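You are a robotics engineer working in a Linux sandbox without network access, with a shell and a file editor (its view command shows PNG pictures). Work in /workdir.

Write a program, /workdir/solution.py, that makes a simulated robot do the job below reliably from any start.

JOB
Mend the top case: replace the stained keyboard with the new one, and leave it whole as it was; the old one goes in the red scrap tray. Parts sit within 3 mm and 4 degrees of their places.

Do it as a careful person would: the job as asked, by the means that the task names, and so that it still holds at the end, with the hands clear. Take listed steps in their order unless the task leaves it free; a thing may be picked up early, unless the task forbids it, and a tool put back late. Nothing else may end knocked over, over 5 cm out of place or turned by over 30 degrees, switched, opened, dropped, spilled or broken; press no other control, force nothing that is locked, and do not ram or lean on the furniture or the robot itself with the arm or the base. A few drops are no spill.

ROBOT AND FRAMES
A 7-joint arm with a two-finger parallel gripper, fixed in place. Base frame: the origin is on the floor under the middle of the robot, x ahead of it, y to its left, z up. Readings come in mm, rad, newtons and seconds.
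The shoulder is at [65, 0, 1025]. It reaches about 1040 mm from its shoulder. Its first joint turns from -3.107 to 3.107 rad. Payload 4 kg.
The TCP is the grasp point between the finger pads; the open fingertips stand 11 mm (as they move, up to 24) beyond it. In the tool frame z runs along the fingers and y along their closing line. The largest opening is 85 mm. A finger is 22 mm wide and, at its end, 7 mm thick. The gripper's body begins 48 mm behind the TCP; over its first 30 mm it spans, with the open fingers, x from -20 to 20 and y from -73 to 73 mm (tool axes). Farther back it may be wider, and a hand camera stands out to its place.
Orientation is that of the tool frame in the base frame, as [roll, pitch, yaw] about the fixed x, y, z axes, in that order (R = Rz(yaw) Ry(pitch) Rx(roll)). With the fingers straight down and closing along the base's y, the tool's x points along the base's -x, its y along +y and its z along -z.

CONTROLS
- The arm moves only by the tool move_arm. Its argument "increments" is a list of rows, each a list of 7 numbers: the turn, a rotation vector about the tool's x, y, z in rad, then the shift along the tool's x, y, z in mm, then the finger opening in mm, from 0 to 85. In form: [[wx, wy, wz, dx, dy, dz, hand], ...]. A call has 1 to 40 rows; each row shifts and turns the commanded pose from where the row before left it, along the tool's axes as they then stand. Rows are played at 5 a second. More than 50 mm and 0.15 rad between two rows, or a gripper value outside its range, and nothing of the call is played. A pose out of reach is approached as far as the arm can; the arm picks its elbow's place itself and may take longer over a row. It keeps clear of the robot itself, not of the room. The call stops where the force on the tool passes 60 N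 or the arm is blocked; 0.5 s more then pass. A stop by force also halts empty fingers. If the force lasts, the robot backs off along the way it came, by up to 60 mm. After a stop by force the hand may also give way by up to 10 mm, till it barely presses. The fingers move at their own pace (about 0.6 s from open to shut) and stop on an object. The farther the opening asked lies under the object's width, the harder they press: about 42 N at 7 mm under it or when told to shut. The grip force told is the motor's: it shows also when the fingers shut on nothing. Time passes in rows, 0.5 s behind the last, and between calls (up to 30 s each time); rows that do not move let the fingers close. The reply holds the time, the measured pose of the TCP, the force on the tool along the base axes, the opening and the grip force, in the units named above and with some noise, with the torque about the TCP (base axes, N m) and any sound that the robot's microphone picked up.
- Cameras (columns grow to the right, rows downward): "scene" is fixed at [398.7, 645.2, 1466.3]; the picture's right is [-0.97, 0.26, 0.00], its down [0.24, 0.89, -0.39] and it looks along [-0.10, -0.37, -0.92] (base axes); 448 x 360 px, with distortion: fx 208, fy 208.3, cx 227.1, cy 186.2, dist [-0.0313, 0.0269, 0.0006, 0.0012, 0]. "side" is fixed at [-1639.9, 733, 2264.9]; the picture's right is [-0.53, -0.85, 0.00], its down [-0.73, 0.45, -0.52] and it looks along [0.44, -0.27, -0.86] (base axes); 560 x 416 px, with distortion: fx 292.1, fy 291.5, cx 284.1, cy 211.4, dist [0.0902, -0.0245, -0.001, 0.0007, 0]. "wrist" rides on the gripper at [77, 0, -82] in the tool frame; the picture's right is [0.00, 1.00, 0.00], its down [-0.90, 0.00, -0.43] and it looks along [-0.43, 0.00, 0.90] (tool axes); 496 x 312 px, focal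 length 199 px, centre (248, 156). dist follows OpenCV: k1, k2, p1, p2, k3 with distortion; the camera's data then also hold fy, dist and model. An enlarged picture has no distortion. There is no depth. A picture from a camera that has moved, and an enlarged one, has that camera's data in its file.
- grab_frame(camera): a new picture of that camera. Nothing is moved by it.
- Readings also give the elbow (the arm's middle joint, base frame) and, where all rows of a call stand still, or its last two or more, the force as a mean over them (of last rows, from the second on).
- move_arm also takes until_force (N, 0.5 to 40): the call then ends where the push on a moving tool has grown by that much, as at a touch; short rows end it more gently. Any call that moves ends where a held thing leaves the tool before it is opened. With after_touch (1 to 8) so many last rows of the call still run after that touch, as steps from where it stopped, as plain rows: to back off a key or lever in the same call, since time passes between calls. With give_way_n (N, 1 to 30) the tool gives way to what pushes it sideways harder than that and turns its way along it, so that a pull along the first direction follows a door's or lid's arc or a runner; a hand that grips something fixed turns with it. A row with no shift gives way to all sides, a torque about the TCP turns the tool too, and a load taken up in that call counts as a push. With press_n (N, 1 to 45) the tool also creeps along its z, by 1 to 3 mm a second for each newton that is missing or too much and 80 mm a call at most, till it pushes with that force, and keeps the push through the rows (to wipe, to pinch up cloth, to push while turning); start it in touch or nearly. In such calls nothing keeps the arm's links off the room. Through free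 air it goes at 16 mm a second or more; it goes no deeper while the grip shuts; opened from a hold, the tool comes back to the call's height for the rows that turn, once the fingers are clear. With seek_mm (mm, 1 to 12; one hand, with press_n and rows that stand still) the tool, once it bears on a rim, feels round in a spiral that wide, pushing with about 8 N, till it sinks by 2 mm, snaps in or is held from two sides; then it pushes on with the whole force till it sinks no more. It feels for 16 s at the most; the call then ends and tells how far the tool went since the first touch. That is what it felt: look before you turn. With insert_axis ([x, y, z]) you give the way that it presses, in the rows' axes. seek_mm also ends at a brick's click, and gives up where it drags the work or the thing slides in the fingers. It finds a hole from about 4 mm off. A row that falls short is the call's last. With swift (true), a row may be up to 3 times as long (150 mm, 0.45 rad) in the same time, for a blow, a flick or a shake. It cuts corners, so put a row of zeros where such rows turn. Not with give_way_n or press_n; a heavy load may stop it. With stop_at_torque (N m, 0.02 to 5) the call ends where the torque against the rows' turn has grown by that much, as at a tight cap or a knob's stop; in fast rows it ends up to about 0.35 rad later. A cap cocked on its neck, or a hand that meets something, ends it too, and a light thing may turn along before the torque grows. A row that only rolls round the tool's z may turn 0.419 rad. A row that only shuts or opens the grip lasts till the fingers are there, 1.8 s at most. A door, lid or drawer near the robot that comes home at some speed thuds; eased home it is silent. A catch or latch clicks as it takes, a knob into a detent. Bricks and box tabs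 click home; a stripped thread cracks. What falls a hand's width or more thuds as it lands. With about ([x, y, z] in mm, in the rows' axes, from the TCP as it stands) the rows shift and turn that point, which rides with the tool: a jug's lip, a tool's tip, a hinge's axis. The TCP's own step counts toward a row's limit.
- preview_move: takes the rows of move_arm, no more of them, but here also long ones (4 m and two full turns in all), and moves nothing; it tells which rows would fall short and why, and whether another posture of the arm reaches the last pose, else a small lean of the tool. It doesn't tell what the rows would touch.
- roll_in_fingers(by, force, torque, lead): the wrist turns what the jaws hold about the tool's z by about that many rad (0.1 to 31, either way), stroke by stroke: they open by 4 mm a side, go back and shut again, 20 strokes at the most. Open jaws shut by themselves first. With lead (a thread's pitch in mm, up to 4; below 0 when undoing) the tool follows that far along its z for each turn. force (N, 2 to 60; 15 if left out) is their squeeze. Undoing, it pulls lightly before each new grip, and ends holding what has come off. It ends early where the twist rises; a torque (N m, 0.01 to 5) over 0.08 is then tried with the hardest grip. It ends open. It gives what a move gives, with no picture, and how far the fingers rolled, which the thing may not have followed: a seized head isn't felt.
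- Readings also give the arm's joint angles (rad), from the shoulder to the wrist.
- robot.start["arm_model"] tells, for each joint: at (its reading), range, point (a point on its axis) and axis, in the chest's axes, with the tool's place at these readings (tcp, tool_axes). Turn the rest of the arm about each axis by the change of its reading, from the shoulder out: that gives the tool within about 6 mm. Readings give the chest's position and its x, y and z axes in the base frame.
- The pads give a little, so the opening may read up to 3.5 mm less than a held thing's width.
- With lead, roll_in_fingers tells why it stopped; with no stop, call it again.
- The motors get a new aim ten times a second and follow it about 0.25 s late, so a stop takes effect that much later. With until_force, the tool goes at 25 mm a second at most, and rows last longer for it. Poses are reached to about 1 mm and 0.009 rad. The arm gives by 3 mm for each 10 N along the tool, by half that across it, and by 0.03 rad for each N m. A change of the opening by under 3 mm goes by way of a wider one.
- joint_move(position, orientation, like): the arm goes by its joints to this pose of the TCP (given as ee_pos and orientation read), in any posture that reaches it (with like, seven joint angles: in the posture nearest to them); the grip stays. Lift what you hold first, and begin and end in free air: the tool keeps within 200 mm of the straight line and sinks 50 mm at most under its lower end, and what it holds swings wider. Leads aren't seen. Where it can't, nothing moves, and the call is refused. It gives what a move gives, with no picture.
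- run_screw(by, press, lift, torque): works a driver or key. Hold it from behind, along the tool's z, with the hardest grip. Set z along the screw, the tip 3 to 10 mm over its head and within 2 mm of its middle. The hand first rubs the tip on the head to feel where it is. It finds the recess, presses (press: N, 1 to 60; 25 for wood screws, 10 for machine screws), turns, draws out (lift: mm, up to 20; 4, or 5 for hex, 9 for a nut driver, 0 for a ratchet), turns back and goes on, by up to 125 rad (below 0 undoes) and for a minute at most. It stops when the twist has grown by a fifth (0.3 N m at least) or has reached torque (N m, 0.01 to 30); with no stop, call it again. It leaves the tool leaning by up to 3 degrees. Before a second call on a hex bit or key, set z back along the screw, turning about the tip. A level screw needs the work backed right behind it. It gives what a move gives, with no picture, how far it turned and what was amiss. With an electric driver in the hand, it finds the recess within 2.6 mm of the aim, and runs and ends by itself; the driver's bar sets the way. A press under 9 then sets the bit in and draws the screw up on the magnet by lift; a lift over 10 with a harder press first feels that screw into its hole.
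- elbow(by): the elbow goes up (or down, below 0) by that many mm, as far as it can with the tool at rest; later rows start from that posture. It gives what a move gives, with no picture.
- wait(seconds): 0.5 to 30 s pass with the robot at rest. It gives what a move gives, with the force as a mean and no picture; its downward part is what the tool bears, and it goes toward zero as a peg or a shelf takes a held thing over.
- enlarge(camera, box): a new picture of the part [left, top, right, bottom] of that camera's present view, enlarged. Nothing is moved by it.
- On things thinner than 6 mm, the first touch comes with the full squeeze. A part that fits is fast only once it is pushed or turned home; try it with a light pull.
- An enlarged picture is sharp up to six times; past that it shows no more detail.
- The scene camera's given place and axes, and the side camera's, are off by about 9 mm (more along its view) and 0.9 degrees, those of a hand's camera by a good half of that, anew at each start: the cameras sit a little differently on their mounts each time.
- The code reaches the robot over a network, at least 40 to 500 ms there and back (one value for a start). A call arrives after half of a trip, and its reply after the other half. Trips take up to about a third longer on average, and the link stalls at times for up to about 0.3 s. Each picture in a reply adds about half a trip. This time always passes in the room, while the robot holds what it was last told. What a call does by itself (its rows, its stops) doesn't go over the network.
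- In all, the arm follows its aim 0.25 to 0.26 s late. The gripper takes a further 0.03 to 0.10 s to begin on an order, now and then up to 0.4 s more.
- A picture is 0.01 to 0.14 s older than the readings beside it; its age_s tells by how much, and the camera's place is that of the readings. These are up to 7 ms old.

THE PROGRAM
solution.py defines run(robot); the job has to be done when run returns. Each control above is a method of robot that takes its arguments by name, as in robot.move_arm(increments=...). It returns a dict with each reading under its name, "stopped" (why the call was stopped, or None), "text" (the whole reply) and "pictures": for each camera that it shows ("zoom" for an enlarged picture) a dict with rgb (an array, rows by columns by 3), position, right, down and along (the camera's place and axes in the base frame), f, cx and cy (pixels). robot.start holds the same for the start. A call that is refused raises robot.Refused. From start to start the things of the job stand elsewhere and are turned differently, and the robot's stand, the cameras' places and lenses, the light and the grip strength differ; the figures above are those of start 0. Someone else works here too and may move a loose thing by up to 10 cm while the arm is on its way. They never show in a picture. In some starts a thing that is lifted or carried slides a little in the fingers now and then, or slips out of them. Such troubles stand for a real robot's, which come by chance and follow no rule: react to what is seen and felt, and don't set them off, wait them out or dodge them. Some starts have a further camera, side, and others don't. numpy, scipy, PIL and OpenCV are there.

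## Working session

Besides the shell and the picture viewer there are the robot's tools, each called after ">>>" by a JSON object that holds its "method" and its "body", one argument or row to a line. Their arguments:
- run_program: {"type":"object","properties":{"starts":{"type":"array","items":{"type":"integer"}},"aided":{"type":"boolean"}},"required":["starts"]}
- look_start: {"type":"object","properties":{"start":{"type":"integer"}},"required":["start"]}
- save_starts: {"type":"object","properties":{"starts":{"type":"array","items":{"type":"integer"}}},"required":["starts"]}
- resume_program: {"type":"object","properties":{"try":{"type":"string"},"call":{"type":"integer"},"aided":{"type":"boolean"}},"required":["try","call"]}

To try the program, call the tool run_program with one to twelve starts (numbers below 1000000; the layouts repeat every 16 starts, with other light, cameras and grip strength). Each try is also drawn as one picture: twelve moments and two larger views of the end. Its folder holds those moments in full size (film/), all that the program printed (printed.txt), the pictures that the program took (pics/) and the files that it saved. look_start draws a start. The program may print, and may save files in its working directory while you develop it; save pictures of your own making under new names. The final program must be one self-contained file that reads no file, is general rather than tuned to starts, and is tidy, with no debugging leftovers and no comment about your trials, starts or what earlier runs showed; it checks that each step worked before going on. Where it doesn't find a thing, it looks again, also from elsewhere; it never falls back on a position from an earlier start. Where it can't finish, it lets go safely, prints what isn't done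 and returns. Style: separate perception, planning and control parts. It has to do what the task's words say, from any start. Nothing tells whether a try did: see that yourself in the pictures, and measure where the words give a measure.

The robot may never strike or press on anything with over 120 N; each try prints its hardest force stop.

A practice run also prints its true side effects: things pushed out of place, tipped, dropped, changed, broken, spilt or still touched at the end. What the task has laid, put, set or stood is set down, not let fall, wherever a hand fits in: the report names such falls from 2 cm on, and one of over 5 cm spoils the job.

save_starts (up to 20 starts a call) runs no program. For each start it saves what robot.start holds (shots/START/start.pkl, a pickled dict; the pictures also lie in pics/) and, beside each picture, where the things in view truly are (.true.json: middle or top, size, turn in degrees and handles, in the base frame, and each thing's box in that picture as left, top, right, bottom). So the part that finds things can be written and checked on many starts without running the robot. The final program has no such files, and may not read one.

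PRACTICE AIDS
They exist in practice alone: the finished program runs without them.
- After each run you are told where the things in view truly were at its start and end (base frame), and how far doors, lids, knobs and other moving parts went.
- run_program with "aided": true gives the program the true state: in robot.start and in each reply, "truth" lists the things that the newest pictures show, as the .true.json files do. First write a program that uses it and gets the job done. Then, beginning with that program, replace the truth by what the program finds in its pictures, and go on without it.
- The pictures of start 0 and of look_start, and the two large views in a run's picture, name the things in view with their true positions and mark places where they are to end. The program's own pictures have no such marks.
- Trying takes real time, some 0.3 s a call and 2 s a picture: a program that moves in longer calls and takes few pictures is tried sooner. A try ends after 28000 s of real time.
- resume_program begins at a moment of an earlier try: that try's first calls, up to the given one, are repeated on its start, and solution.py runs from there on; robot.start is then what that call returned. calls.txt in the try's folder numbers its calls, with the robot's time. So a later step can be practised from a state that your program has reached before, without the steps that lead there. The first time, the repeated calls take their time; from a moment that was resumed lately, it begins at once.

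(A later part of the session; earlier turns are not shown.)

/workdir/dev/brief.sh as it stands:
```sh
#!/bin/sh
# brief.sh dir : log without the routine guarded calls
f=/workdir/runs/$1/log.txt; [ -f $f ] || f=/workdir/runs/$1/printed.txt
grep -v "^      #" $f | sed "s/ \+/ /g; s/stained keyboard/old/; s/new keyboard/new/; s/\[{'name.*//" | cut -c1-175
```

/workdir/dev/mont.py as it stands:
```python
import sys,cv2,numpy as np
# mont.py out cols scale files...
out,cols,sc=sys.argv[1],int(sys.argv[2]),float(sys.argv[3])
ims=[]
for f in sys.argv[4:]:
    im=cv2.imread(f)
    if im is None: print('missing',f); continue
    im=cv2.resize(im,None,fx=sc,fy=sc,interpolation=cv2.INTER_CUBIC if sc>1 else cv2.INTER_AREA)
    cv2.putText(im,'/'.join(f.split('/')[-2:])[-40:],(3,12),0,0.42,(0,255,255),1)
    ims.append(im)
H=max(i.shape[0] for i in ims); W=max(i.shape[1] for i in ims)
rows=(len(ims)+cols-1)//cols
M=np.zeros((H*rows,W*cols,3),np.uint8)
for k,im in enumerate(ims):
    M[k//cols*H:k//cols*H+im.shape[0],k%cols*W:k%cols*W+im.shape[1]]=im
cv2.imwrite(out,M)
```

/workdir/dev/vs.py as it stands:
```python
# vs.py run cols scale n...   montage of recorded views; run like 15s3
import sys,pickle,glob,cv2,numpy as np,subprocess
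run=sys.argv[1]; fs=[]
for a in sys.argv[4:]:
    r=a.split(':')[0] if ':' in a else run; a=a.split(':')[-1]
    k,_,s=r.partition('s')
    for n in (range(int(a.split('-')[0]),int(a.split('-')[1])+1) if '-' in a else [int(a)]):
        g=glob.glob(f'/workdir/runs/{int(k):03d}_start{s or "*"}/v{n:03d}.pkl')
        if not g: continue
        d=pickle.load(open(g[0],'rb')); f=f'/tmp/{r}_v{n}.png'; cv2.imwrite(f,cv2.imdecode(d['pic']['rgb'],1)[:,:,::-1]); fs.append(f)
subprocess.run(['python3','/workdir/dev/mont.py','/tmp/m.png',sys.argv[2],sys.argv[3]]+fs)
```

```bash
cd /workdir; dev/brief.sh 018_start15 | sed -n '5,60p' | cut -c1-165; grep -n "^      #" runs/018_start15/log.txt | sed "s/ \+/ /g" | cut -c1-200 | tail -12
```

```text
 cal [377.6 505.92 749.9 ] y-44.91 rp[0. 0.] sup 0.92 corr [13.95 0.71 -4.85] [-3.97 -1.17 3.88] | true-est xy [0.4 0.1] yaw -0.1 tilt 0 z [758.0, 770.0]
 v20 cap near left cap True 0.92 [-163.94 -43.76 17.5 ] y90.00 rp[0. 0.] | true-est xy [0.4 0.3] yaw -0.1 tilt 0 z [762.0, 773.0]
 v21 cap near left cap True 0.88 [-109.05 -81.88 8.6 ] y90.00 rp[0. 0.] | true-est xy [0.4 0.1] yaw -0.1 tilt 0 z [753.0, 764.0]
PLAN [-72. -88. 8.6] y112.83 rp[0. 0.] -0.4999999999999999
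 v22 cap near left cap True 0.92 [-109.29 -82.18 8.6 ] y90.00 rp[0. 0.] | true-est xy [0.8 0.1] yaw -0.1 tilt 0 z [753.0, 764.0]
 v27 identify 1.00 upright [-73.21 -87.82 8.06] y-0.00 rp[0. 0.] | true-est xy [ 1.3 -0.4] yaw 22.9 tilt 0 z [753.0, 764.0]
 v29 identify 0.67 upright [-73.11 -87.81 9.01] y-0.00 rp[0. 0.] | true-est xy [ 1.2 -0.3] yaw 22.9 tilt 0 z [753.0, 764.0]
 v29 identify 0.69 lying down [ -25.06 -100.89 -1.36] y88.91 rp[0. 0.] | true-est xy [-23.6 42.8] yaw 24.0 tilt 0 z [753.0, 764.0]
 v31 identify 0.41 lying down [ -25.07 -101.42 -0.96] y165.39 rp[0. 0.] | true-est xy [-23.2 43.2] yaw 37.5 tilt 0 z [753.0, 764.0]
 v31 identify 0.62 lying down [ 12.12 -19. 11.71] y1.66 rp[0. 0.] | true-est xy [-107.8 11.1] yaw 21.3 tilt 0 z [753.0, 764.0]
 v33 identify 0.51 lying down [ 11.17 -19.74 13.38] y2.75 rp[0. 0.] | true-est xy [-106.6 11. ] yaw 20.2 tilt 0 z [753.0, 764.0]
 v33 identify 0.65 lying down [ -5.09 -18.05 20.98] y62.28 rp[0. 0.] | true-est xy [-96.3 -1.7] yaw -39.4 tilt 0 z [753.0, 764.0]
 v35 identify 0.42 lying down [ -7.3 -19.19 20.66] y63.94 rp[0. 0.] | true-est xy [-93.9 -2.5] yaw -41.0 tilt 0 z [753.0, 764.0]
 v40 identify 0.50 lying down [ 7.79 -31.42 6.92] y108.61 rp[0. 0.] | true-est xy [-95.9 16.8] yaw 4.3 tilt 0 z [753.0, 764.0]
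 v40 identify 0.31 lying down [-184.26 -156.12 11.2 ] y121.83 rp[0. 0.] | true-est xy [128.1 -30.4] yaw -8.9 tilt 0 z [753.0, 764.0]
 v40 identify 0.50 lying down [ -9.56 -15.19 11.5 ] y45.14 rp[0. 0.] | true-est xy [-95.1 -6.9] yaw -22.2 tilt 0 z [753.0, 764.0]
 v40 identify 0.46 lying down [ -12.85 -155.76 8.3 ] y46.70 rp[0. 0.] | true-est xy [ 6.5 90.3] yaw -23.8 tilt 0 z [753.0, 764.0]
 v45 identify 0.35 lying down [-184.49 96.57 5.3 ] y33.33 rp[0. 0.] | true-est xy [-22.1 -51.6] yaw -33.4 tilt 0 z [762.0, 773.0]
 v45 identify 0.46 lying down [-183.66 13.63 6.43] y162.78 rp[0. 0.] | true-est xy [35.9 7.8] yaw 17.1 tilt 0 z [762.0, 773.0]
 v45 identify 0.58 upright [-32.72 97.19 3.42] y-0.00 rp[0. 0.] | true-est xy [-130. 55.2] yaw -0.1 tilt 0 z [762.0, 773.0]
 v45 identify 0.54 lying down [-184.42 -27.36 4.17] y91.53 rp[0. 0.] | true-est xy [65.3 36.3] yaw -1.6 tilt 0 z [762.0, 773.0]
 v50 identify 0.35 lying down [ 15.42 -123.68 8.34] y9.19 rp[0. 0.] 
 v50 identify 0.35 lying down [ -9.47 -122.32 7.28] y40.34 rp[0. 0.] 
 v50 identify 0.31 lying down [ -24.3 -123.44 7.22] y1.37 rp[0. 0.] 
 v50 identify 0.38 lying down [ 35.85 -147.4 7.59] y102.52 rp[0. 0.] 
 v55 identify 0.50 lying down [ -19.58 -100.69 8.61] y92.93 rp[0. 0.] | true-est xy [-27.7 46.6] yaw 20.0 tilt 0 z [753.0, 764.0]
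 v55 identify 0.42 lying down [ 18.91 -94.7 8.12] y99.19 rp[0. 0.] | true-est xy [-59.1 69.5] yaw 13.7 tilt 0 z [753.0, 764.0]
 v55 identify 0.62 lying down [-19.24 -17.2 8. ] y38.27 rp[0. 0.] | true-est xy [-86.8 -12.3] yaw -15.4 tilt 0 z [753.0, 764.0]
 v57 identify 0.29 lying down [-19.24 -16.63 6.52] y87.06 rp[0. 0.] | true-est xy [-87.2 -12.7] yaw 25.9 tilt 0 z [753.0, 764.0]
 v57 identify 0.50 lying down [ 180.47 -151.51 13.46] y56.70 rp[0. 0.] | true-est xy [64.6 87.8] yaw 33.2 tilt 0 z [760.0, 771.0]
 v62 identify 0.46 lying down [-193.59 -155.83 3.71] y51.32 rp[0. 0.] | true-est xy [134.5 -37.2] yaw -28.4 tilt 0 z [753.0, 764.0]
 v62 identify 0.58 lying down [-149.92 -155.5 12.45] y0.31 rp[0. 0.] | true-est xy [103.4 -6.6] yaw 22.6 tilt 0 z [753.0, 764.0]
 v62 identify 0.65 lying down [-136.71 -155.34 13.12] y-0.00 rp[0. 0.] | true-est xy [93.9 2.6] yaw 22.9 tilt 0 z [753.0, 764.0]
 v64 identify 0.42 lying down [-135.31 -156.11 9.7 ] y92.58 rp[0. 0.] | true-est xy [93.4 4.1] yaw 20.3 tilt 0 z [753.0, 764.0]
 v64 identify 0.50 lying down [-204.07 -80.56 7.67] y15.24 rp[0. 0.] | true-est xy [ 88.8 -97.9] yaw 7.7 tilt 0 z [753.0, 764.0]
 v69 identify 0.69 lying down [175.38 86.81 21.64] y0.81 rp[0. 0.] | true-est xy [-38.1 -22.6] yaw -0.9 tilt 0 z [760.0, 771.0]
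 v71 identify 0.33 lying down [176.31 86.15 21.25] y91.55 rp[0. 0.] | true-est xy [-38.3 -21.5] yaw -1.6 tilt 0 z [760.0, 771.0]
 v71 identify 0.58 lying down [ -1.29 -34.9 7.19] y13.48 rp[0. 0.] | true-est xy [-87.1 12.9] yaw 9.4 tilt 0 z [753.0, 764.0]
 v71 identify 0.58 lying down [185.25 21.87 5.25] y16.22 rp[0. 0.] | true-est xy [ 0.8 30.4] yaw -16.3 tilt 0 z [760.0, 771.0]
 v71 identify 0.54 lying down [186.39 -3.78 -1.24] y2.09 rp[0. 0.] | true-est xy [-43.9 -12.6] yaw -2.2 tilt 0 z [760.0, 771.0]
 v76 identify 0.42 lying down [ 37.43 194.25 9.55] y-25.82 rp[0. 0.] | true-est xy [ -16.2 -196.1] yaw 25.7 tilt 0 z [760.0, 771.0]
 v76 identify 0.35 lying down [ -7.94 202.46 10.93] y78.48 rp[0. 0.] | true-est xy [-221.9 -1.9] yaw 11.4 tilt 0 z [762.0, 773.0]
 v76 identify 0.50 lying down [113.55 107.22 15.04] y139.01 rp[0. 0.] | true-est xy [ -8.7 -80.7] yaw 40.9 tilt 0 z [760.0, 771.0]
 v76 identify 0.42 lying down [ 52.15 107.35 3.61] y-34.77 rp[0. 0.] | true-est xy [ 34.7 -124.1] yaw 34.7 tilt 0 z [760.0, 771.0]
 v81 identify 0.54 lying down [-163.46 98.9 9.04] y-20.99 rp[0. 0.] | true-est xy [-38.7 -38.4] yaw 20.9 tilt 0 z [762.0, 773.0]
 v81 identify 0.46 lying down [-137.51 97.86 6.56] y-17.03 rp[0. 0.] | true-est xy [-56.3 -19.3] yaw 16.9 tilt 0 z [762.0, 773.0]
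 v81 identify 0.54 lying down [-168.98 54.73 4.65] y90.28 rp[0. 0.] | true-est xy [ -3.6 -11. ] yaw -0.4 tilt 0 z [762.0, 773.0]
 v81 identify 0.46 lying down [-203.03 30.24 11.46] y57.00 rp[0. 0.] | true-est xy [ 37.8 -17.7] yaw 32.9 tilt 0 z [762.0, 773.0]
 v86 identify 0.58 lying down [203.11 -98.77 15.89] y131.49 rp[0. 0.] | true-est xy [11.3 66.4] yaw -41.6 tilt 0 z [760.0, 771.0]
 v86 identify 0.46 lying down [ 163.02 -158.37 6.38] y-36.84 rp[0. 0.] | true-est xy [81.8 80.3] yaw 36.8 tilt 0 z [760.0, 771.0]
 v86 identify 0.38 lying down [ 148.1 -157.59 6.46] y-12.17 rp[0. 0.] | true-est xy [91.8 69.2] yaw 12.1 tilt 0 z [760.0, 771.0]
 v86 identify 0.50 upright [ 201.54 -108.49 9.19] y0.00 rp[0. 0.] | true-est xy [19.3 72.2] yaw -0.1 tilt 0 z [760.0, 771.0]
 v91 identify 0.50 lying down [190.63 97.2 8. ] y-19.54 rp[0. 0.] | true-est xy [-56.2 -19.2] yaw 19.5 tilt 0 z [760.0, 771.0]
 v91 identify 0.50 upside down [202.26 93.65 9.51] y-0.00 rp[0. 0.] | true-est xy [-62. -8.4] yaw -0.1 tilt 0 z [760.0, 771.0]
 v91 identify 0.58 lying down [166.47 96.05 5.54] y8.63 rp[0. 0.] | true-est xy [-38.3 -35.4] yaw -8.7 tilt 0 z [760.0, 771.0]
 v91 identify 0.58 upright [147.79 94.32 10.1 ] y-0.00 rp[0. 0.] | true-est xy [-23.9 -47.4] yaw -0.1 tilt 0 z [760.0, 771.0]
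5: #30 t41 {'until_force': 3.0} tip [-79.87 -10.82 10.12] F [0.4, -0.2, 1.0] w 0.0 q [ 1.3 1. 0.3 1.2 -0.3 1. -0.1] stopped in row 10: the force on the tool changed by as much 
6: #31 t42 {'press_n': 3.0} tip [-79.87 -10.63 10.02] F [-0.29, -1.21, 2.94] w 0.0 q [ 1.3 1. 0.3 1.2 -0.3 1. -0.1] 
9: #37 t50 {'until_force': 4} tip [-163.25 -44.52 15. ] F [0.5, 0.6, -0.5] w 28.2 q [ 1.4 1. 0.3 1.2 -0.3 1. -0.3] 
10: #40 t55 {'until_force': 35} tip [-163.67 -43.1 28.1 ] F [0.6, -0.1, 0.5] w 12.4 q [ 1.4 1. 0.3 1.1 -0.3 1.1 -0.3] ['heard: pop']
11: #46 t63 {'until_force': 3} tip [-108.65 -81.58 4.9 ] F [-0.8, -0.1, 1.0] w 12.4 q [ 1.4 0.9 0.3 1.4 -0.3 0.9 -0.2] stopped in row 11: the force on the tool changed by as much 
15: #59 t76 {'until_force': 4} tip [-108.7 -81.98 5.7 ] F [0.0, -0.6, -0.7] w 28.3 q [ 1.4 0.9 0.3 1.4 -0.3 0.9 -0.2] 
16: #61 t79 {'until_force': 35} tip [-108.98 -82.12 19.3 ] F [-0.5, 0.0, -0.6] w 12.2 q [ 1.4 0.9 0.3 1.4 -0.3 0.9 -0.2] 
17: #66 t87 {'until_force': 3} tip [-72.24 -87.88 5.7 ] F [-0.4, -0.4, 0.9] w 12.2 q [ 1.3 0.8 0.2 1.5 -0.2 0.8 0.2] stopped in row 10: the force on the tool changed by as much 
```

```bash
cd /workdir && dev/brief.sh 018_start3 | sed -n '5,125p' | cut -c1-150
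```

```text
 cal [524.87 -10.01 749.6 ] y-90.02 rp[0. 0.] sup 0.81 corr [-9.11 -4.02 4.71] [-4.9 0.71 0.34] | true-est xy [0.1 0. ] yaw 0.0 tilt 0 z [758.0, 770.0
 v20 cap near left cap True 0.96 [-163.84 -44.55 17.5 ] y90.00 rp[0. 0.] | true-est xy [0.6 0.1] yaw 0.0 tilt 0 z [762.0, 773.0]
 v21 cap near left cap True 0.86 [-107.3 -81.25 8.6 ] y90.00 rp[0. 0.] | true-est xy [0.3 0.7] yaw 0.0 tilt 0 z [753.0, 764.0]
PLAN [-72. -88. 8.6] y99.87 rp[0. 0.] -0.65
 v22 cap near left cap True 0.88 [-107.51 -81.35 8.6 ] y90.00 rp[0. 0.] | true-est xy [0.4 0.5] yaw 0.0 tilt 0 z [753.0, 764.0]
 v27 identify 1.00 upright [-72.88 -86.99 8.19] y-0.00 rp[0. 0.] | true-est xy [0.1 0.1] yaw 10.0 tilt 0 z [753.0, 764.0]
 v29 identify 0.98 upright [-72.81 -87.09 8.96] y-0.00 rp[0. 0.] | true-est xy [0.2 0.2] yaw 10.0 tilt 0 z [753.0, 764.0]
 located near left cap upright [-72.81 -87.09 8.96] y-0.00 rp[0. 0.] | true-est xy [0.2 0.2] yaw 10.0 tilt 0 z [753.0, 764.0]
TIP
 v30 cap near left cap True 0.85 [-72.53 -87.51 8.96] y99.87 rp[0. 0.] | true-est xy [0.6 0.5] yaw 0.2 tilt 0 z [753.0, 764.0]
 v35 identify 1.00 lying down [-72.06 -92.41 8.95] y97.73 rp[0. 0.] | true-est xy [ 0.5 -0.1] yaw 0.3 tilt 90 z [751.0, 767.0]
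 v37 identify 0.97 lying down [-71.98 -92.3 9.26] y98.55 rp[0. 0.] | true-est xy [ 0.4 -0. ] yaw -0.5 tilt 90 z [751.0, 767.0]
 located near left cap lying down [-71.98 -92.3 9.26] y98.55 rp[0. 0.] | true-est xy [ 0.4 -0. ] yaw -0.5 tilt 90 z [751.0, 767.0]
 v38 cap near left cap True 0.83 [-71.64 -92.68 9.26] y97.08 rp[0. 0.] | true-est xy [0.8 0.3] yaw 0.9 tilt 90 z [751.0, 767.0]
 v43 identify 0.73 lying down [ -21.45 -101.93 -12.07] y89.99 rp[0. 0.] | true-est xy [ 5.1 49.5] yaw -15.0 tilt 180 z [753.0, 764.0]
 v45 identify 0.36 lying down [ -20.99 -102.69 -9.56] y-176.36 rp[0. 0.] | true-est xy [ 5.8 50. ] yaw -18.6 tilt 180 z [753.0, 764.0]
 v45 identify 0.69 lying down [ 11.52 -19.68 13.84] y0.47 rp[0. 0.] | true-est xy [-77.2 82.5] yaw -15.4 tilt 180 z [753.0, 764.0]
 v47 identify 0.41 lying down [ 10.71 -21.42 15.1 ] y154.85 rp[0. 0.] | true-est xy [-75.4 81.7] yaw 10.2 tilt 180 z [753.0, 764.0]
 v47 identify 0.50 upright [ -1.41 -13.34 11. ] y0.00 rp[0. 0.] | true-est xy [-83.5 69.6] yaw -15.0 tilt 180 z [753.0, 764.0]
 v47 identify 0.46 lying down [-38.95 -85.11 8.6 ] y62.99 rp[0. 0.] | true-est xy [-11.8 32. ] yaw 12.0 tilt 180 z [753.0, 764.0]
 v52 identify 0.60 upside down [-70. -97.32 4.83] y0.00 rp[0. 0.] | true-est xy [0.4 1. ] yaw -15.0 tilt 180 z [753.0, 764.0]
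 v54 identify 0.94 upside down [-71.1 -97.07 9.67] y-0.00 rp[0. 0.] | true-est xy [ 0.2 -0.1] yaw -15.0 tilt 180 z [753.0, 764.0]
 located near left cap upside down [-71.1 -97.07 9.67] y-0.00 rp[0. 0.] | true-est xy [ 0.2 -0.1] yaw -15.0 tilt 180 z [753.0, 764.0]
 v55 cap near left cap True 1.00 [-71.07 -96.72 9.67] y99.87 rp[0. 0.] | true-est xy [-0.2 -0.1] yaw -24.8 tilt 180 z [753.0, 764.0]
 v60 identify 0.96 lying down [-72.35 -99.56 10.48] y98.89 rp[0. 0.] | true-est xy [ 0.7 -0.4] yaw 0.1 tilt 87 z [751.0, 767.0]
 v62 identify 0.78 lying down [-72.41 -99.43 9.54] y-82.91 rp[0. 0.] | true-est xy [ 0.5 -0.4] yaw 1.9 tilt 87 z [751.0, 767.0]
 located near left cap lying down [-72.41 -99.43 9.54] y-82.91 rp[0. 0.] | true-est xy [ 0.5 -0.4] yaw 1.9 tilt 87 z [751.0, 767.0]
 v63 cap near left cap True 0.96 [-71.98 -99.6 9.54] y96.87 rp[0. 0.] | true-est xy [ 0.7 -0. ] yaw 2.2 tilt 87 z [751.0, 767.0]
 v68 identify 1.00 upright [-72.18 -99.05 7.64] y0.00 rp[0. 0.] | true-est xy [ 0.1 -0.2] yaw 23.0 tilt 0 z [753.0, 764.0]
 v70 identify 0.86 upright [-72.12 -98.94 9.01] y-0.00 rp[0. 0.] | true-est xy [ 0. -0.2] yaw 23.0 tilt 0 z [753.0, 764.0]
 located near left cap upright [-72.12 -98.94 9.01] y-0.00 rp[0. 0.] | true-est xy [ 0. -0.2] yaw 23.0 tilt 0 z [753.0, 764.0]
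 v71 cap near left cap True 1.00 [-72.15 -98.98 9.01] y90.00 rp[0. 0.] | true-est xy [ 0.1 -0.2] yaw 23.0 tilt 0 z [753.0, 764.0]
 v72 cap near left cap True 1.00 [-109.32 -82.38 8.6 ] y90.00 rp[0. 0.] | true-est xy [ 0.5 -0.3] yaw 23.0 tilt 0 z [753.0, 764.0]
 v73 cap near right cap True 0.92 [164.09 -44.27 15.9 ] y90.00 rp[0. 0.] | true-est xy [0.5 0.1] yaw 0.0 tilt 0 z [760.0, 771.0]
DROPPED near right cap
 v78 identify 1.00 lying down [141.08 -74.66 8.88] y4.78 rp[0. 0.] | true-est xy [-0.1 0.1] yaw 1.2 tilt 87 z [751.0, 767.0]
 v80 identify 0.90 lying down [141.09 -74.6 9.94] y4.65 rp[0. 0.] | true-est xy [-0.2 0.1] yaw 1.4 tilt 87 z [751.0, 767.0]
 located near right cap lying down [141.09 -74.6 9.94] y4.65 rp[0. 0.] | true-est xy [-0.2 0.1] yaw 1.4 tilt 87 z [751.0, 767.0]
 v81 cap near right cap True 0.96 [141.31 -74.74 9.94] y4.58 rp[0. 0.] | true-est xy [-0.1 0.3] yaw 1.4 tilt 87 z [751.0, 767.0]
 v86 identify 1.00 lying down [-72.11 -88.11 9.79] y99.85 rp[0. 0.] | true-est xy [ 0.2 -0.1] yaw 1.2 tilt 87 z [751.0, 767.0]
 v88 identify 0.93 lying down [-71.98 -88.08 9.85] y99.92 rp[0. 0.] | true-est xy [ 0.2 -0. ] yaw 1.1 tilt 87 z [751.0, 767.0]
 located near right cap lying down [-71.98 -88.08 9.85] y99.92 rp[0. 0.] | true-est xy [ 0.2 -0. ] yaw 1.1 tilt 87 z [751.0, 767.0]
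 v89 cap near right cap True 0.83 [-71.83 -87.9 9.85] y100.27 rp[0. 0.] | true-est xy [-0. 0.1] yaw 0.8 tilt 87 z [751.0, 767.0]
 v94 identify 1.00 upside down [-70.52 -90.1 10.15] y0.00 rp[0. 0.] | true-est xy [0.2 0.5] yaw -12.0 tilt 180 z [753.0, 764.0]
 v96 identify 0.92 upside down [-70.51 -90.24 9.48] y0.00 rp[0. 0.] | true-est xy [0.3 0.5] yaw -12.0 tilt 180 z [753.0, 764.0]
 located near right cap upside down [-70.51 -90.24 9.48] y0.00 rp[0. 0.] | true-est xy [0.3 0.5] yaw -12.0 tilt 180 z [753.0, 764.0]
 v97 cap near right cap True 1.00 [-70.39 -90.05 9.48] y99.87 rp[0. 0.] | true-est xy [0.2 0.6] yaw -21.8 tilt 180 z [753.0, 764.0]
 v102 identify 1.00 lying down [-70.12 -93.56 10.26] y98.58 rp[0. 0.] | true-est xy [ 0.7 -0.1] yaw 0.4 tilt 87 z [751.0, 767.0]
 v104 identify 0.84 lying down [-70.27 -93.64 9.73] y98.16 rp[0. 0.] | true-est xy [ 0.7 -0.3] yaw 0.9 tilt 87 z [751.0, 767.0]
 located near right cap lying down [-70.27 -93.64 9.73] y98.16 rp[0. 0.] | true-est xy [ 0.7 -0.3] yaw 0.9 tilt 87 z [751.0, 767.0]
 v105 cap near right cap True 1.00 [-70.18 -93.92 9.73] y97.24 rp[0. 0.] | true-est xy [ 1. -0.2] yaw 1.8 tilt 87 z [751.0, 767.0]
 v110 identify 1.00 lying down [ -67.12 -101.63 9.33] y148.38 rp[0. 0.] | true-est xy [-0.3 -0.2] yaw 0.6 tilt 90 z [751.0, 767.0]
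 v112 identify 1.00 lying down [ -67.06 -101.6 9.84] y148.02 rp[0. 0.] | true-est xy [-0.3 -0.1] yaw 1.0 tilt 90 z [751.0, 767.0]
 located near right cap lying down [ -67.06 -101.6 9.84] y148.02 rp[0. 0.] | true-est xy [-0.3 -0.1] yaw 1.0 tilt 90 z [751.0, 767.0]
 v113 cap near right cap True 1.00 [ -67.14 -101.65 9.84] y148.71 rp[0. 0.] | true-est xy [-0.2 -0.2] yaw 0.3 tilt 90 z [751.0, 767.0]
 v118 identify 1.00 lying down [-71.8 -88. 9.67] y99.73 rp[0. 0.] | true-est xy [0.1 0.2] yaw 0.3 tilt 90 z [751.0, 767.0]
 v120 identify 0.99 lying down [-71.8 -88.02 9.77] y99.93 rp[0. 0.] | true-est xy [0.1 0.2] yaw 0.1 tilt 90 z [751.0, 767.0]
 located near right cap lying down [-71.8 -88.02 9.77] y99.93 rp[0. 0.] | true-est xy [0.1 0.2] yaw 0.1 tilt 90 z [751.0, 767.0]
 v121 cap near right cap True 0.88 [-71.67 -87.74 9.77] y99.77 rp[0. 0.] | true-est xy [-0.2 0.3] yaw 0.3 tilt 90 z [751.0, 767.0]
 v126 identify 1.00 upside down [-70.23 -89.79 10.05] y-0.00 rp[0. 0.] | true-est xy [-0.1 -0.3] yaw 29.0 tilt 180 z [753.0, 764.0]
 v128 identify 0.97 upside down [-70.16 -89.76 9.58] y0.00 rp[0. 0.] | true-est xy [-0.1 -0.2] yaw 29.0 tilt 180 z [753.0, 764.0]
 located near right cap upside down [-70.16 -89.76 9.58] y0.00 rp[0. 0.] | true-est xy [-0.1 -0.2] yaw 29.0 tilt 180 z [753.0, 764.0]
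 v129 cap near right cap True 1.00 [-70.07 -90.13 9.58] y99.87 rp[0. 0.] | true-est xy [ 0.2 -0.1] yaw 19.2 tilt 180 z [753.0, 764.0]
 v134 identify 1.00 lying down [-68.56 -94.35 10.41] y102.68 rp[0. 0.] | true-est xy [0.5 0.4] yaw -1.7 tilt 87 z [751.0, 767.0]
 v136 identify 0.83 lying down [-68.55 -94.29 9.61] y102.68 rp[0. 0.] | true-est xy [0.4 0.4] yaw -1.7 tilt 87 z [751.0, 767.0]
 located near right cap lying down [-68.55 -94.29 9.61] y102.68 rp[0. 0.] | true-est xy [0.4 0.4] yaw -1.7 tilt 87 z [751.0, 767.0]
 v137 cap near right cap True 0.96 [-68.51 -94.56 9.61] y102.21 rp[0. 0.] | true-est xy [0.7 0.5] yaw -1.2 tilt 87 z [751.0, 767.0]
 v142 identify 1.00 upright [-67.39 -95.01 8.46] y0.00 rp[0. 0.] | true-est xy [0.1 0.6] yaw -7.0 tilt 0 z [753.0, 764.0]
 v144 identify 0.97 upright [-67.39 -95.02 8.91] y-0.00 rp[0. 0.] | true-est xy [0.1 0.6] yaw -7.0 tilt 0 z [753.0, 764.0]
 located near right cap upright [-67.39 -95.02 8.91] y-0.00 rp[0. 0.] | true-est xy [0.1 0.6] yaw -7.0 tilt 0 z [753.0, 764.0]
 v145 cap near right cap True 1.00 [-67.34 -95.04 8.91] y90.00 rp[0. 0.] | true-est xy [0.1 0.6] yaw -7.0 tilt 0 z [753.0, 764.0]
 v146 cap near right cap True 1.00 [108.21 -82.64 8.6 ] y90.00 rp[0. 0.] | true-est xy [-0.2 0.2] yaw -8.0 tilt 0 z [753.0, 764.0]
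 v147 cap far right cap True 0.92 [164.05 43.79 15.9 ] y90.00 rp[0. 0.] | true-est xy [0.4 0.1] yaw 0.0 tilt 0 z [760.0, 771.0]
DROPPED far right cap
 v152 identify 1.00 upright [159.67 -12.02 14.63] y-0.00 rp[0. 0.] | true-est xy [ 0.2 -0.3] yaw 0.0 tilt 0 z [760.0, 771.0]
 v154 identify 0.97 upright [159.66 -11.85 15.68] y-0.00 rp[0. 0.] | true-est xy [ 0.1 -0.3] yaw 0.0 tilt 0 z [760.0, 771.0]
 located far right cap upright [159.66 -11.85 15.68] y-0.00 rp[0. 0.] | true-est xy [ 0.1 -0.3] yaw 0.0 tilt 0 z [760.0, 771.0]
 v155 cap far right cap True 1.00 [159.59 -11.94 15.68] y-0.00 rp[0. 0.] | true-est xy [ 0.1 -0.4] yaw 0.0 tilt 0 z [760.0, 771.0]
 v156 cap far right cap True 1.00 [146.16 -81.92 8.6 ] y90.00 rp[0. 0.] | true-est xy [0.1 0.1] yaw 0.0 tilt 0 z [753.0, 764.0]
 v157 cap far left cap True 1.00 [-164.04 43.84 17.5 ] y90.00 rp[0. 0.] | true-est xy [ 0.2 -0. ] yaw 0.0 tilt 0 z [762.0, 773.0]
DROPPED far left cap
 v162 identify 0.65 lying down [-114.18 -93.21 12.97] y142.17 rp[0. 0.] | true-est xy [-0.7 -0.2] yaw 0.8 tilt 90 z [751.0, 767.0]
 v164 identify 0.55 lying down [-113.65 -93.67 10.71] y143.72 rp[0. 0.] | true-est xy [-0.2 0.3] yaw -0.7 tilt 90 z [751.0, 767.0]
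 v164 identify 0.58 lying down [-44.13 -83.07 9.57] y26.78 rp[0. 0.] | true-est xy [ 1.2 64.9] yaw -2.8 tilt 0 z [753.0, 764.0]
 v164 identify 0.42 lying down [-190.86 -120.4 8.98] y128.89 rp[0. 0.] | true-est xy [ 26.4 -76.9] yaw 14.1 tilt 90 z [751.0, 767.0]
 v164 identify 0.62 lying down [-82.18 -99.83 4.53] y91.48 rp[0. 0.] | true-est xy [17.9 26.8] yaw 22.5 tilt 0 z [753.0, 764.0]
 v166 identify 0.49 lying down [ -81.65 -100.38 2. ] y-178.27 rp[0. 0.] | true-est xy [18.5 27.3] yaw 22.3 tilt 0 z [753.0, 764.0]
 v171 identify 0.54 lying down [ -30.24 -101.12 9.93] y165.73 rp[0. 0.] | true-est xy [19.2 78.7] yaw 38.3 tilt 0 z [753.0, 764.0]
 v171 identify 0.65 lying down [ 11.96 -20.22 14.32] y5.29 rp[0. 0.] | true-est xy [-62.6 -96. ] yaw -13.3 tilt 0 z [753.0, 764.0]
 v173 identify 0.46 lying down [ 11.46 -21.3 14.54] y18.38 rp[0. 0.] | true-est xy [-61.6 -96.5] yaw -26.4 tilt 0 z [753.0, 764.0]
 v173 identify 0.46 lying down [ -2.6 -15.53 13.53] y35.07 rp[0. 0.] | true-est xy [-66.3 106.4] yaw -11.0 tilt 0 z [753.0, 764.0]
 v173 identify 0.54 lying down [ -9.23 -15.53 9.92] y145.04 rp[0. 0.] | true-est xy [-66.3 99.8] yaw -31.0 tilt 0 z [753.0, 764.0]
 v178 identify 0.54 lying down [-193.8 -156.36 8.26] y60.02 rp[0. 0.] | true-est xy [ 62.4 -79.9] yaw -7.0 tilt 90 z [751.0, 767.0]
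 v178 identify 0.62 lying down [-163.35 -157.47 9.06] y120.18 rp[0. 0.] | true-est xy [ 63.5 -49.4] yaw 22.8 tilt 90 z [751.0, 767.0]
 v180 identify 0.45 lying down [-164.18 -155.48 10.84] y90.27 rp[0. 0.] | true-est xy [ 61.5 -50.2] yaw -37.2 tilt 90 z [751.0, 767.0]
 v180 identify 0.54 lying down [-181.49 -161.17 6.45] y48.25 rp[0. 0.] | true-est xy [ 67.2 -67.5] yaw 4.8 tilt 90 z [751.0, 767.0]
 v180 identify 0.54 lying down [-135.99 -158.91 8.96] y64.58 rp[0. 0.] | true-est xy [ 65. -22.] yaw -11.6 tilt 90 z [751.0, 767.0]
 v185 identify 0.58 lying down [ 1.54 -33.49 8.71] y15.17 rp[0. 0.] | true-est xy [ -49.4 -106.5] yaw -23.1 tilt 0 z [753.0, 764.0]
 v185 identify 0.69 lying down [-182.59 91.47 7.23] y90.10 rp[0. 0.] | true-est xy [-185.4 -68.5] yaw -37.1 tilt 90 z [751.0, 767.0]
 ELBOW [468.9, -93.0, 1059.1] [-0.19, 1.494, -1.778, 1.253, -1.574, -1.796, 3.063]
 ELBOW [469.1, -88.4, 1060.5] [-0.19, 1.496, -1.778, 1.253, -1.574, -1.796, 3.063]
 ELBOW [469.1, -88.4, 1060.5] [-0.19, 1.496, -1.778, 1.253, -1.574, -1.796, 3.063]
 MOVE FELL SHORT (np.float64(1.2783380293055326), np.float64(0.21811902778115985)) [-185. 92. 79.] y159.30 rp[180. -0.] [-0.19, 1.496, -1.778, 1.253, 
 v187 identify 0.40 lying down [-181.43 90.48 7.48] y133.07 rp[0. 0.] | true-est xy [-184.4 -67.4] yaw 10.0 tilt 90 z [751.0, 767.0]
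 v187 identify 0.50 lying down [-44.64 95.7 10.11] y55.51 rp[0. 0.] | true-est xy [-189.6 69.4] yaw -2.5 tilt 90 z [751.0, 767.0]
 v187 identify 0.46 lying down [-27.57 96.91 4.04] y13.33 rp[0. 0.] | true-est xy [-190.8 86.5] yaw 39.7 tilt 90 z [751.0, 767.0]
 v192 identify 0.50 lying down [-195.38 95.32 7.86] y-49.83 rp[0. 0.] | true-est xy [-177.3 -86.3] yaw -16.1 tilt 0 z [753.0, 764.0]
 v192 identify 0.62 lying down [-202.71 12.43 5.57] y10.40 rp[0. 0.] | true-est xy [-94.4 -93.7] yaw 13.6 tilt 0 z [753.0, 764.0]
 v194 identify 0.28 lying down [-201.14 13.11 1.25] y77.44 rp[0. 0.] | true-est xy [-95.1 -92.1] yaw 36.6 tilt 0 z [753.0, 764.0]
 v194 identify 0.50 lying down [-164.91 97.57 6.51] y150.97 rp[0. 0.] | true-est xy [-179.5 -55.9] yaw -36.9 tilt 0 z [753.0, 764.0]
 v194 identify 0.46 lying down [-173.5 98.86 10.24] y144.89 rp[0. 0.] | true-est xy [-180.8 -64.4] yaw -30.9 tilt 0 z [753.0, 764.0]
 v199 identify 0.54 lying down [ 124.99 -159.19 12.65] y46.44 rp[0. 0.] 
 v199 identify 0.46 lying down [ 77.72 -166.74 9.5 ] y81.32 rp[0. 0.] 
 v199 identify 0.46 lying down [ 113.21 -165.96 0.51] y84.07 rp[0. 0.] 
 v199 identify 0.46 lying down [ 59.34 -167.6 9.61] y90.58 rp[0. 0.] 
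 v204 identify 0.58 lying down [100.64 188.7 4.04] y1.69 rp[0. 0.] 
 v204 identify 0.46 lying down [ 39.97 104.63 5.82] y102.16 rp[0. 0.] 
 v204 identify 0.50 lying down [ 70.7 108.46 8.1 ] y71.47 rp[0. 0.] 
 v204 identify 0.54 lying down [ 51.76 197.7 19.1 ] y123.26 rp[0. 0.] 
 v209 identify 0.58 lying down [-17.08 -99.6 11.4 ] y88.50 rp[0. 0.] | true-est xy [17.7 91.9] yaw 25.5 tilt 0 z [753.0, 764.0]
 v209 identify 0.62 lying down [-11.56 -20.1 14.59] y0.98 rp[0. 0.] | true-est xy [-61.8 97.4] yaw 23.0 tilt 0 z [753.0, 764.0]
```

```bash
cd /workdir && python3 dev/vs.py 18s15 3 1 24 28 29 18s3:158 18s3:159 18s3:163 18s3:164 18s3:39 18s3:49 && grep -E "^      #|TIP|DROPPED" runs/018_start3/log.txt | sed "s/ \+/ /g; s/F \[[^]]*\]//; s/stopped.*//" | cut -c1-140 | sed -n '6,64p'
```

```text
 #54 t95 {'until_force': 4} tip [-107.34 -81.27 4.9 ]  w 28.5 q [ 0.5 0.7 0.4 2. -0.5 0.6 0.2] 
 #56 t99 {'until_force': 35} tip [-107.54 -80.62 19.2 ]  w 12.4 q [ 0.6 0.6 0.4 2. -0.5 0.6 0.2] 
 #60 t106 {'until_force': 3} tip [-72.75 -87.16 5.5 ]  w 12.4 q [ 0.4 0.6 0.4 2.1 -0.4 0.5 0.4] 
TIP
 #77 t137 {'until_force': 4} tip [-71.77 -90.31 11.41]  w 28.0 q [ 0.4 1.1 0.5 1.3 -0.3 1.5 0.3] 
 #80 t143 {'until_force': 35} tip [-72.67 -90.81 24.01]  w 12.5 q [ 0.4 1. 0.5 1.3 -0.3 1.5 0.3] 
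 #82 t150 {'until_force': 3} tip [-70.62 -91.41 8.48]  w 12.5 q [-0.6 1. -1.2 2.5 -1.1 -1. 1.2] 
 #99 t181 {'until_force': 4} tip [-71.35 -95.88 10.37]  w 27.9 q [-0.3 1.3 -1.1 1.3 -2.4 -1.7 2.4] 
 #101 t185 {'until_force': 35} tip [-71.85 -94.88 24.37]  w 11.6 q [-0.3 1.3 -1.1 1.3 -2.4 -1.7 2.4] 
 #103 t192 {'until_force': 3} tip [-71.15 -94.52 13.4 ]  w 11.6 q [-0.6 1.3 -1.5 2.5 -1.2 -1.4 1.3] 
 #138 t261 {'until_force': 4} tip [ -70.09 -100.27 11.67]  w 28.0 q [-0.4 1.4 -1.3 1.4 -2.3 -1.8 2.4] 
 #140 t265 {'until_force': 35} tip [ -70.86 -100.67 26.57]  w 11.5 q [-0.4 1.4 -1.3 1.4 -2.3 -1.8 2.4] 
 #142 t272 {'until_force': 3} tip [-71.84 -97.34 9.24]  w 11.5 q [-0.7 1.3 -1.5 2.5 -1.2 -1.4 1.4] 
 #160 t305 {'until_force': 4} tip [ -71.22 -102.59 11.18]  w 28.0 q [-0.4 1.4 -1.3 1.4 -2.3 -1.8 2.3] 
 #162 t309 {'until_force': 35} tip [ -70.62 -102.98 25.28]  w 12.3 q [-0.4 1.4 -1.3 1.4 -2.3 -1.8 2.3] 
 #164 t317 {'until_force': 3} tip [-72.43 -99.18 8.52]  w 12.3 q [-0.6 1.3 -1.5 2.5 -1.2 -1.5 1.3] 
 #183 t349 {'until_force': 4} tip [-71.89 -98.3 5.4 ]  w 27.7 q [-0.6 1.4 -1.6 2.1 -1.7 -1.5 1.7] 
 #185 t353 {'until_force': 35} tip [-72.68 -98.45 18.5 ]  w 12.1 q [-0.6 1.4 -1.6 2.1 -1.8 -1.5 1.7] 
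 #189 t360 {'until_force': 3} tip [-109.49 -81.27 5.4 ]  w 12.1 q [-0.5 1.4 -1.6 2. -1.7 -1.5 1.7] 
 #198 t374 {'until_force': 4} tip [163.59 -43.95 13.6 ]  w 27.8 q [-1.1 1.4 -1.6 1.8 -1.7 -1.6 2.4] 
 #201 t380 {'until_force': 35} tip [163.99 -44.65 25.9 ]  w 12.7 q [-1.1 1.4 -1.6 1.8 -1.7 -1.6 2.4] ['heard: pop']
DROPPED near right cap
 #220 t418 {'until_force': 4} tip [141.67 -75.24 9.5 ]  w 27.6 q [-1.1 1.2 -1.3 1.9 -1.9 -1.2 0.9] 
 #222 t422 {'until_force': 35} tip [141.87 -75.24 23.5 ]  w 11.1 q [-1.1 1.2 -1.4 1.9 -1.9 -1.2 0.9] 
 #227 t436 {'until_force': 3} tip [-71.88 -87.93 9.6 ]  w 11.1 q [-0.6 1.3 -1.5 2. -1.8 -1.4 1.9] 
 #244 t467 {'until_force': 4} tip [-71.14 -91.28 10.78]  w 28.1 q [-0.3 1.4 -1.2 1.3 -2.3 -1.8 2.4] 
 #246 t471 {'until_force': 35} tip [-71.54 -91.18 25.78]  w 11.6 q [-0.3 1.4 -1.2 1.3 -2.3 -1.8 2.4] 
 #248 t478 {'until_force': 3} tip [-70.78 -90.42 8.69]  w 11.6 q [-0.6 1.1 -1.3 2.5 -1.1 -1.1 1.3] 
 #266 t510 {'until_force': 4} tip [-69.52 -93.69 11.68]  w 27.9 q [-0.3 1.4 -1.2 1.3 -2.3 -1.8 2.4] 
 #268 t514 {'until_force': 35} tip [-70. -94.05 26.55]  w 11.9 q [-0.3 1.3 -1.2 1.3 -2.3 -1.8 2.4] 
 #270 t522 {'until_force': 3} tip [-70.11 -91.85 9.17]  w 11.9 q [-0.7 1.4 -1.5 2.5 -1.2 -1.4 1.4] 
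 #287 t554 {'until_force': 4} tip [-69.42 -97.56 11.85]  w 28.0 q [-0.4 1.4 -1.3 1.3 -2.3 -1.8 2.4] 
 #289 t558 {'until_force': 35} tip [-69.53 -97.54 26.14]  w 11.9 q [-0.4 1.4 -1.3 1.3 -2.3 -1.8 2.4] 
 #291 t565 {'until_force': 3} tip [-70.76 -95.37 16.33]  w 11.9 q [-0.6 1.3 -1.5 2.5 -1.2 -1.4 1.3] 
 #311 t596 {'until_force': 4} tip [ -66.99 -101.63 4.5 ]  w 27.8 q [-0.6 1.5 -1.7 2.1 -1.7 -1.6 2.7] 
 #313 t600 {'until_force': 35} tip [ -66.46 -102.18 18.4 ]  w 12.0 q [-0.6 1.4 -1.7 2.1 -1.7 -1.6 2.7] 
 #317 t610 {'until_force': 3} tip [-71.7 -88.15 4.3 ]  w 12.0 q [-0.6 1.4 -1.6 2. -1.7 -1.5 1.9] 
 #334 t641 {'until_force': 4} tip [-71.37 -90.44 11.01]  w 28.0 q [-0.3 1.4 -1.3 1.3 -2.3 -1.8 2.4] 
 #338 t647 {'until_force': 35} tip [-70.57 -91.32 25.98]  w 11.7 q [-0.3 1.4 -1.3 1.3 -2.3 -1.8 2.4] 
 #340 t655 {'until_force': 3} tip [-70.68 -90.63 8.79]  w 11.7 q [-0.6 1.2 -1.3 2.5 -1.1 -1.2 1.3] 
 #358 t687 {'until_force': 4} tip [-69.92 -94.42 10.91]  w 27.9 q [-0.3 1.4 -1.2 1.3 -2.3 -1.8 2.4] 
 #360 t691 {'until_force': 35} tip [-70.02 -93.98 25.18]  w 11.6 q [-0.3 1.4 -1.2 1.3 -2.3 -1.8 2.4] 
 #362 t699 {'until_force': 3} tip [-69.2 -92.47 8.36]  w 11.6 q [-0.7 1.4 -1.5 2.5 -1.2 -1.4 1.4] 
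 #380 t731 {'until_force': 4} tip [-67.23 -97.54 10.54]  w 28.0 q [-0.3 1.4 -1.2 1.3 -2.3 -1.8 2.4] 
 #383 t737 {'until_force': 35} tip [-68.34 -98.2 25.51]  w 12.0 q [-0.3 1.3 -1.2 1.3 -2.3 -1.8 2.4] 
 #385 t745 {'until_force': 3} tip [-68.03 -94.36 8.51]  w 12.0 q [-0.7 1.3 -1.5 2.5 -1.2 -1.4 1.4] 
 #403 t776 {'until_force': 4} tip [-68.19 -95.14 5. ]  w 27.9 q [-0.6 1.4 -1.5 2.1 -1.8 -1.4 1.7] 
 #406 t781 {'until_force': 35} tip [-66.89 -95. 19.9 ]  w 12.4 q [-0.6 1.3 -1.6 2.1 -1.8 -1.5 1.7] 
 #411 t792 {'until_force': 3} tip [108.11 -82.32 5.1 ]  w 12.4 q [-1.1 1.4 -1.6 2. -1.7 -1.5 2.2] 
 #419 t803 {'until_force': 4} tip [163.68 43.8 12.6 ]  w 28.6 q [-0.9 1.4 -1.6 1.5 -1.7 -1.6 2.6] 
 #421 t807 {'until_force': 35} tip [164.28 44.3 26.2 ]  w 12.5 q [-0.9 1.4 -1.6 1.5 -1.7 -1.6 2.6] ['heard: pop']
DROPPED far right cap
 #440 t845 {'until_force': 4} tip [159.89 -10.74 11.2 ]  w 27.7 q [-1. 1.2 -1.3 1.7 -1.9 -1.3 1. ] 
 #445 t853 {'until_force': 35} tip [159.84 -13.64 25.4 ]  w 12.3 q [-1. 1.2 -1.4 1.7 -1.9 -1.3 1. ] 
 #452 t869 {'until_force': 3} tip [145.76 -81.56 4.6 ]  w 12.3 q [-1.1 1.3 -1.5 1.9 -1.8 -1.4 2.4] 
 #460 t882 {'until_force': 4} tip [-163.79 43.66 12.5 ]  w 28.8 q [-0.3 1.3 -1.4 1.5 -1.8 -1.4 2. ] 
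 #463 t887 {'until_force': 35} tip [-163.29 43.51 27.6 ]  w 12.8 q [-0.3 1.3 -1.4 1.5 -1.9 -1.4 2. ] ['heard: pop']
DROPPED far left cap
 #511 t992 {'by': 300} tip [-183.9 91.11 55. ]  w 28.0 q [-0.2 1.5 -1.8 1.3 -1.6 -1.8 3.1] 
```

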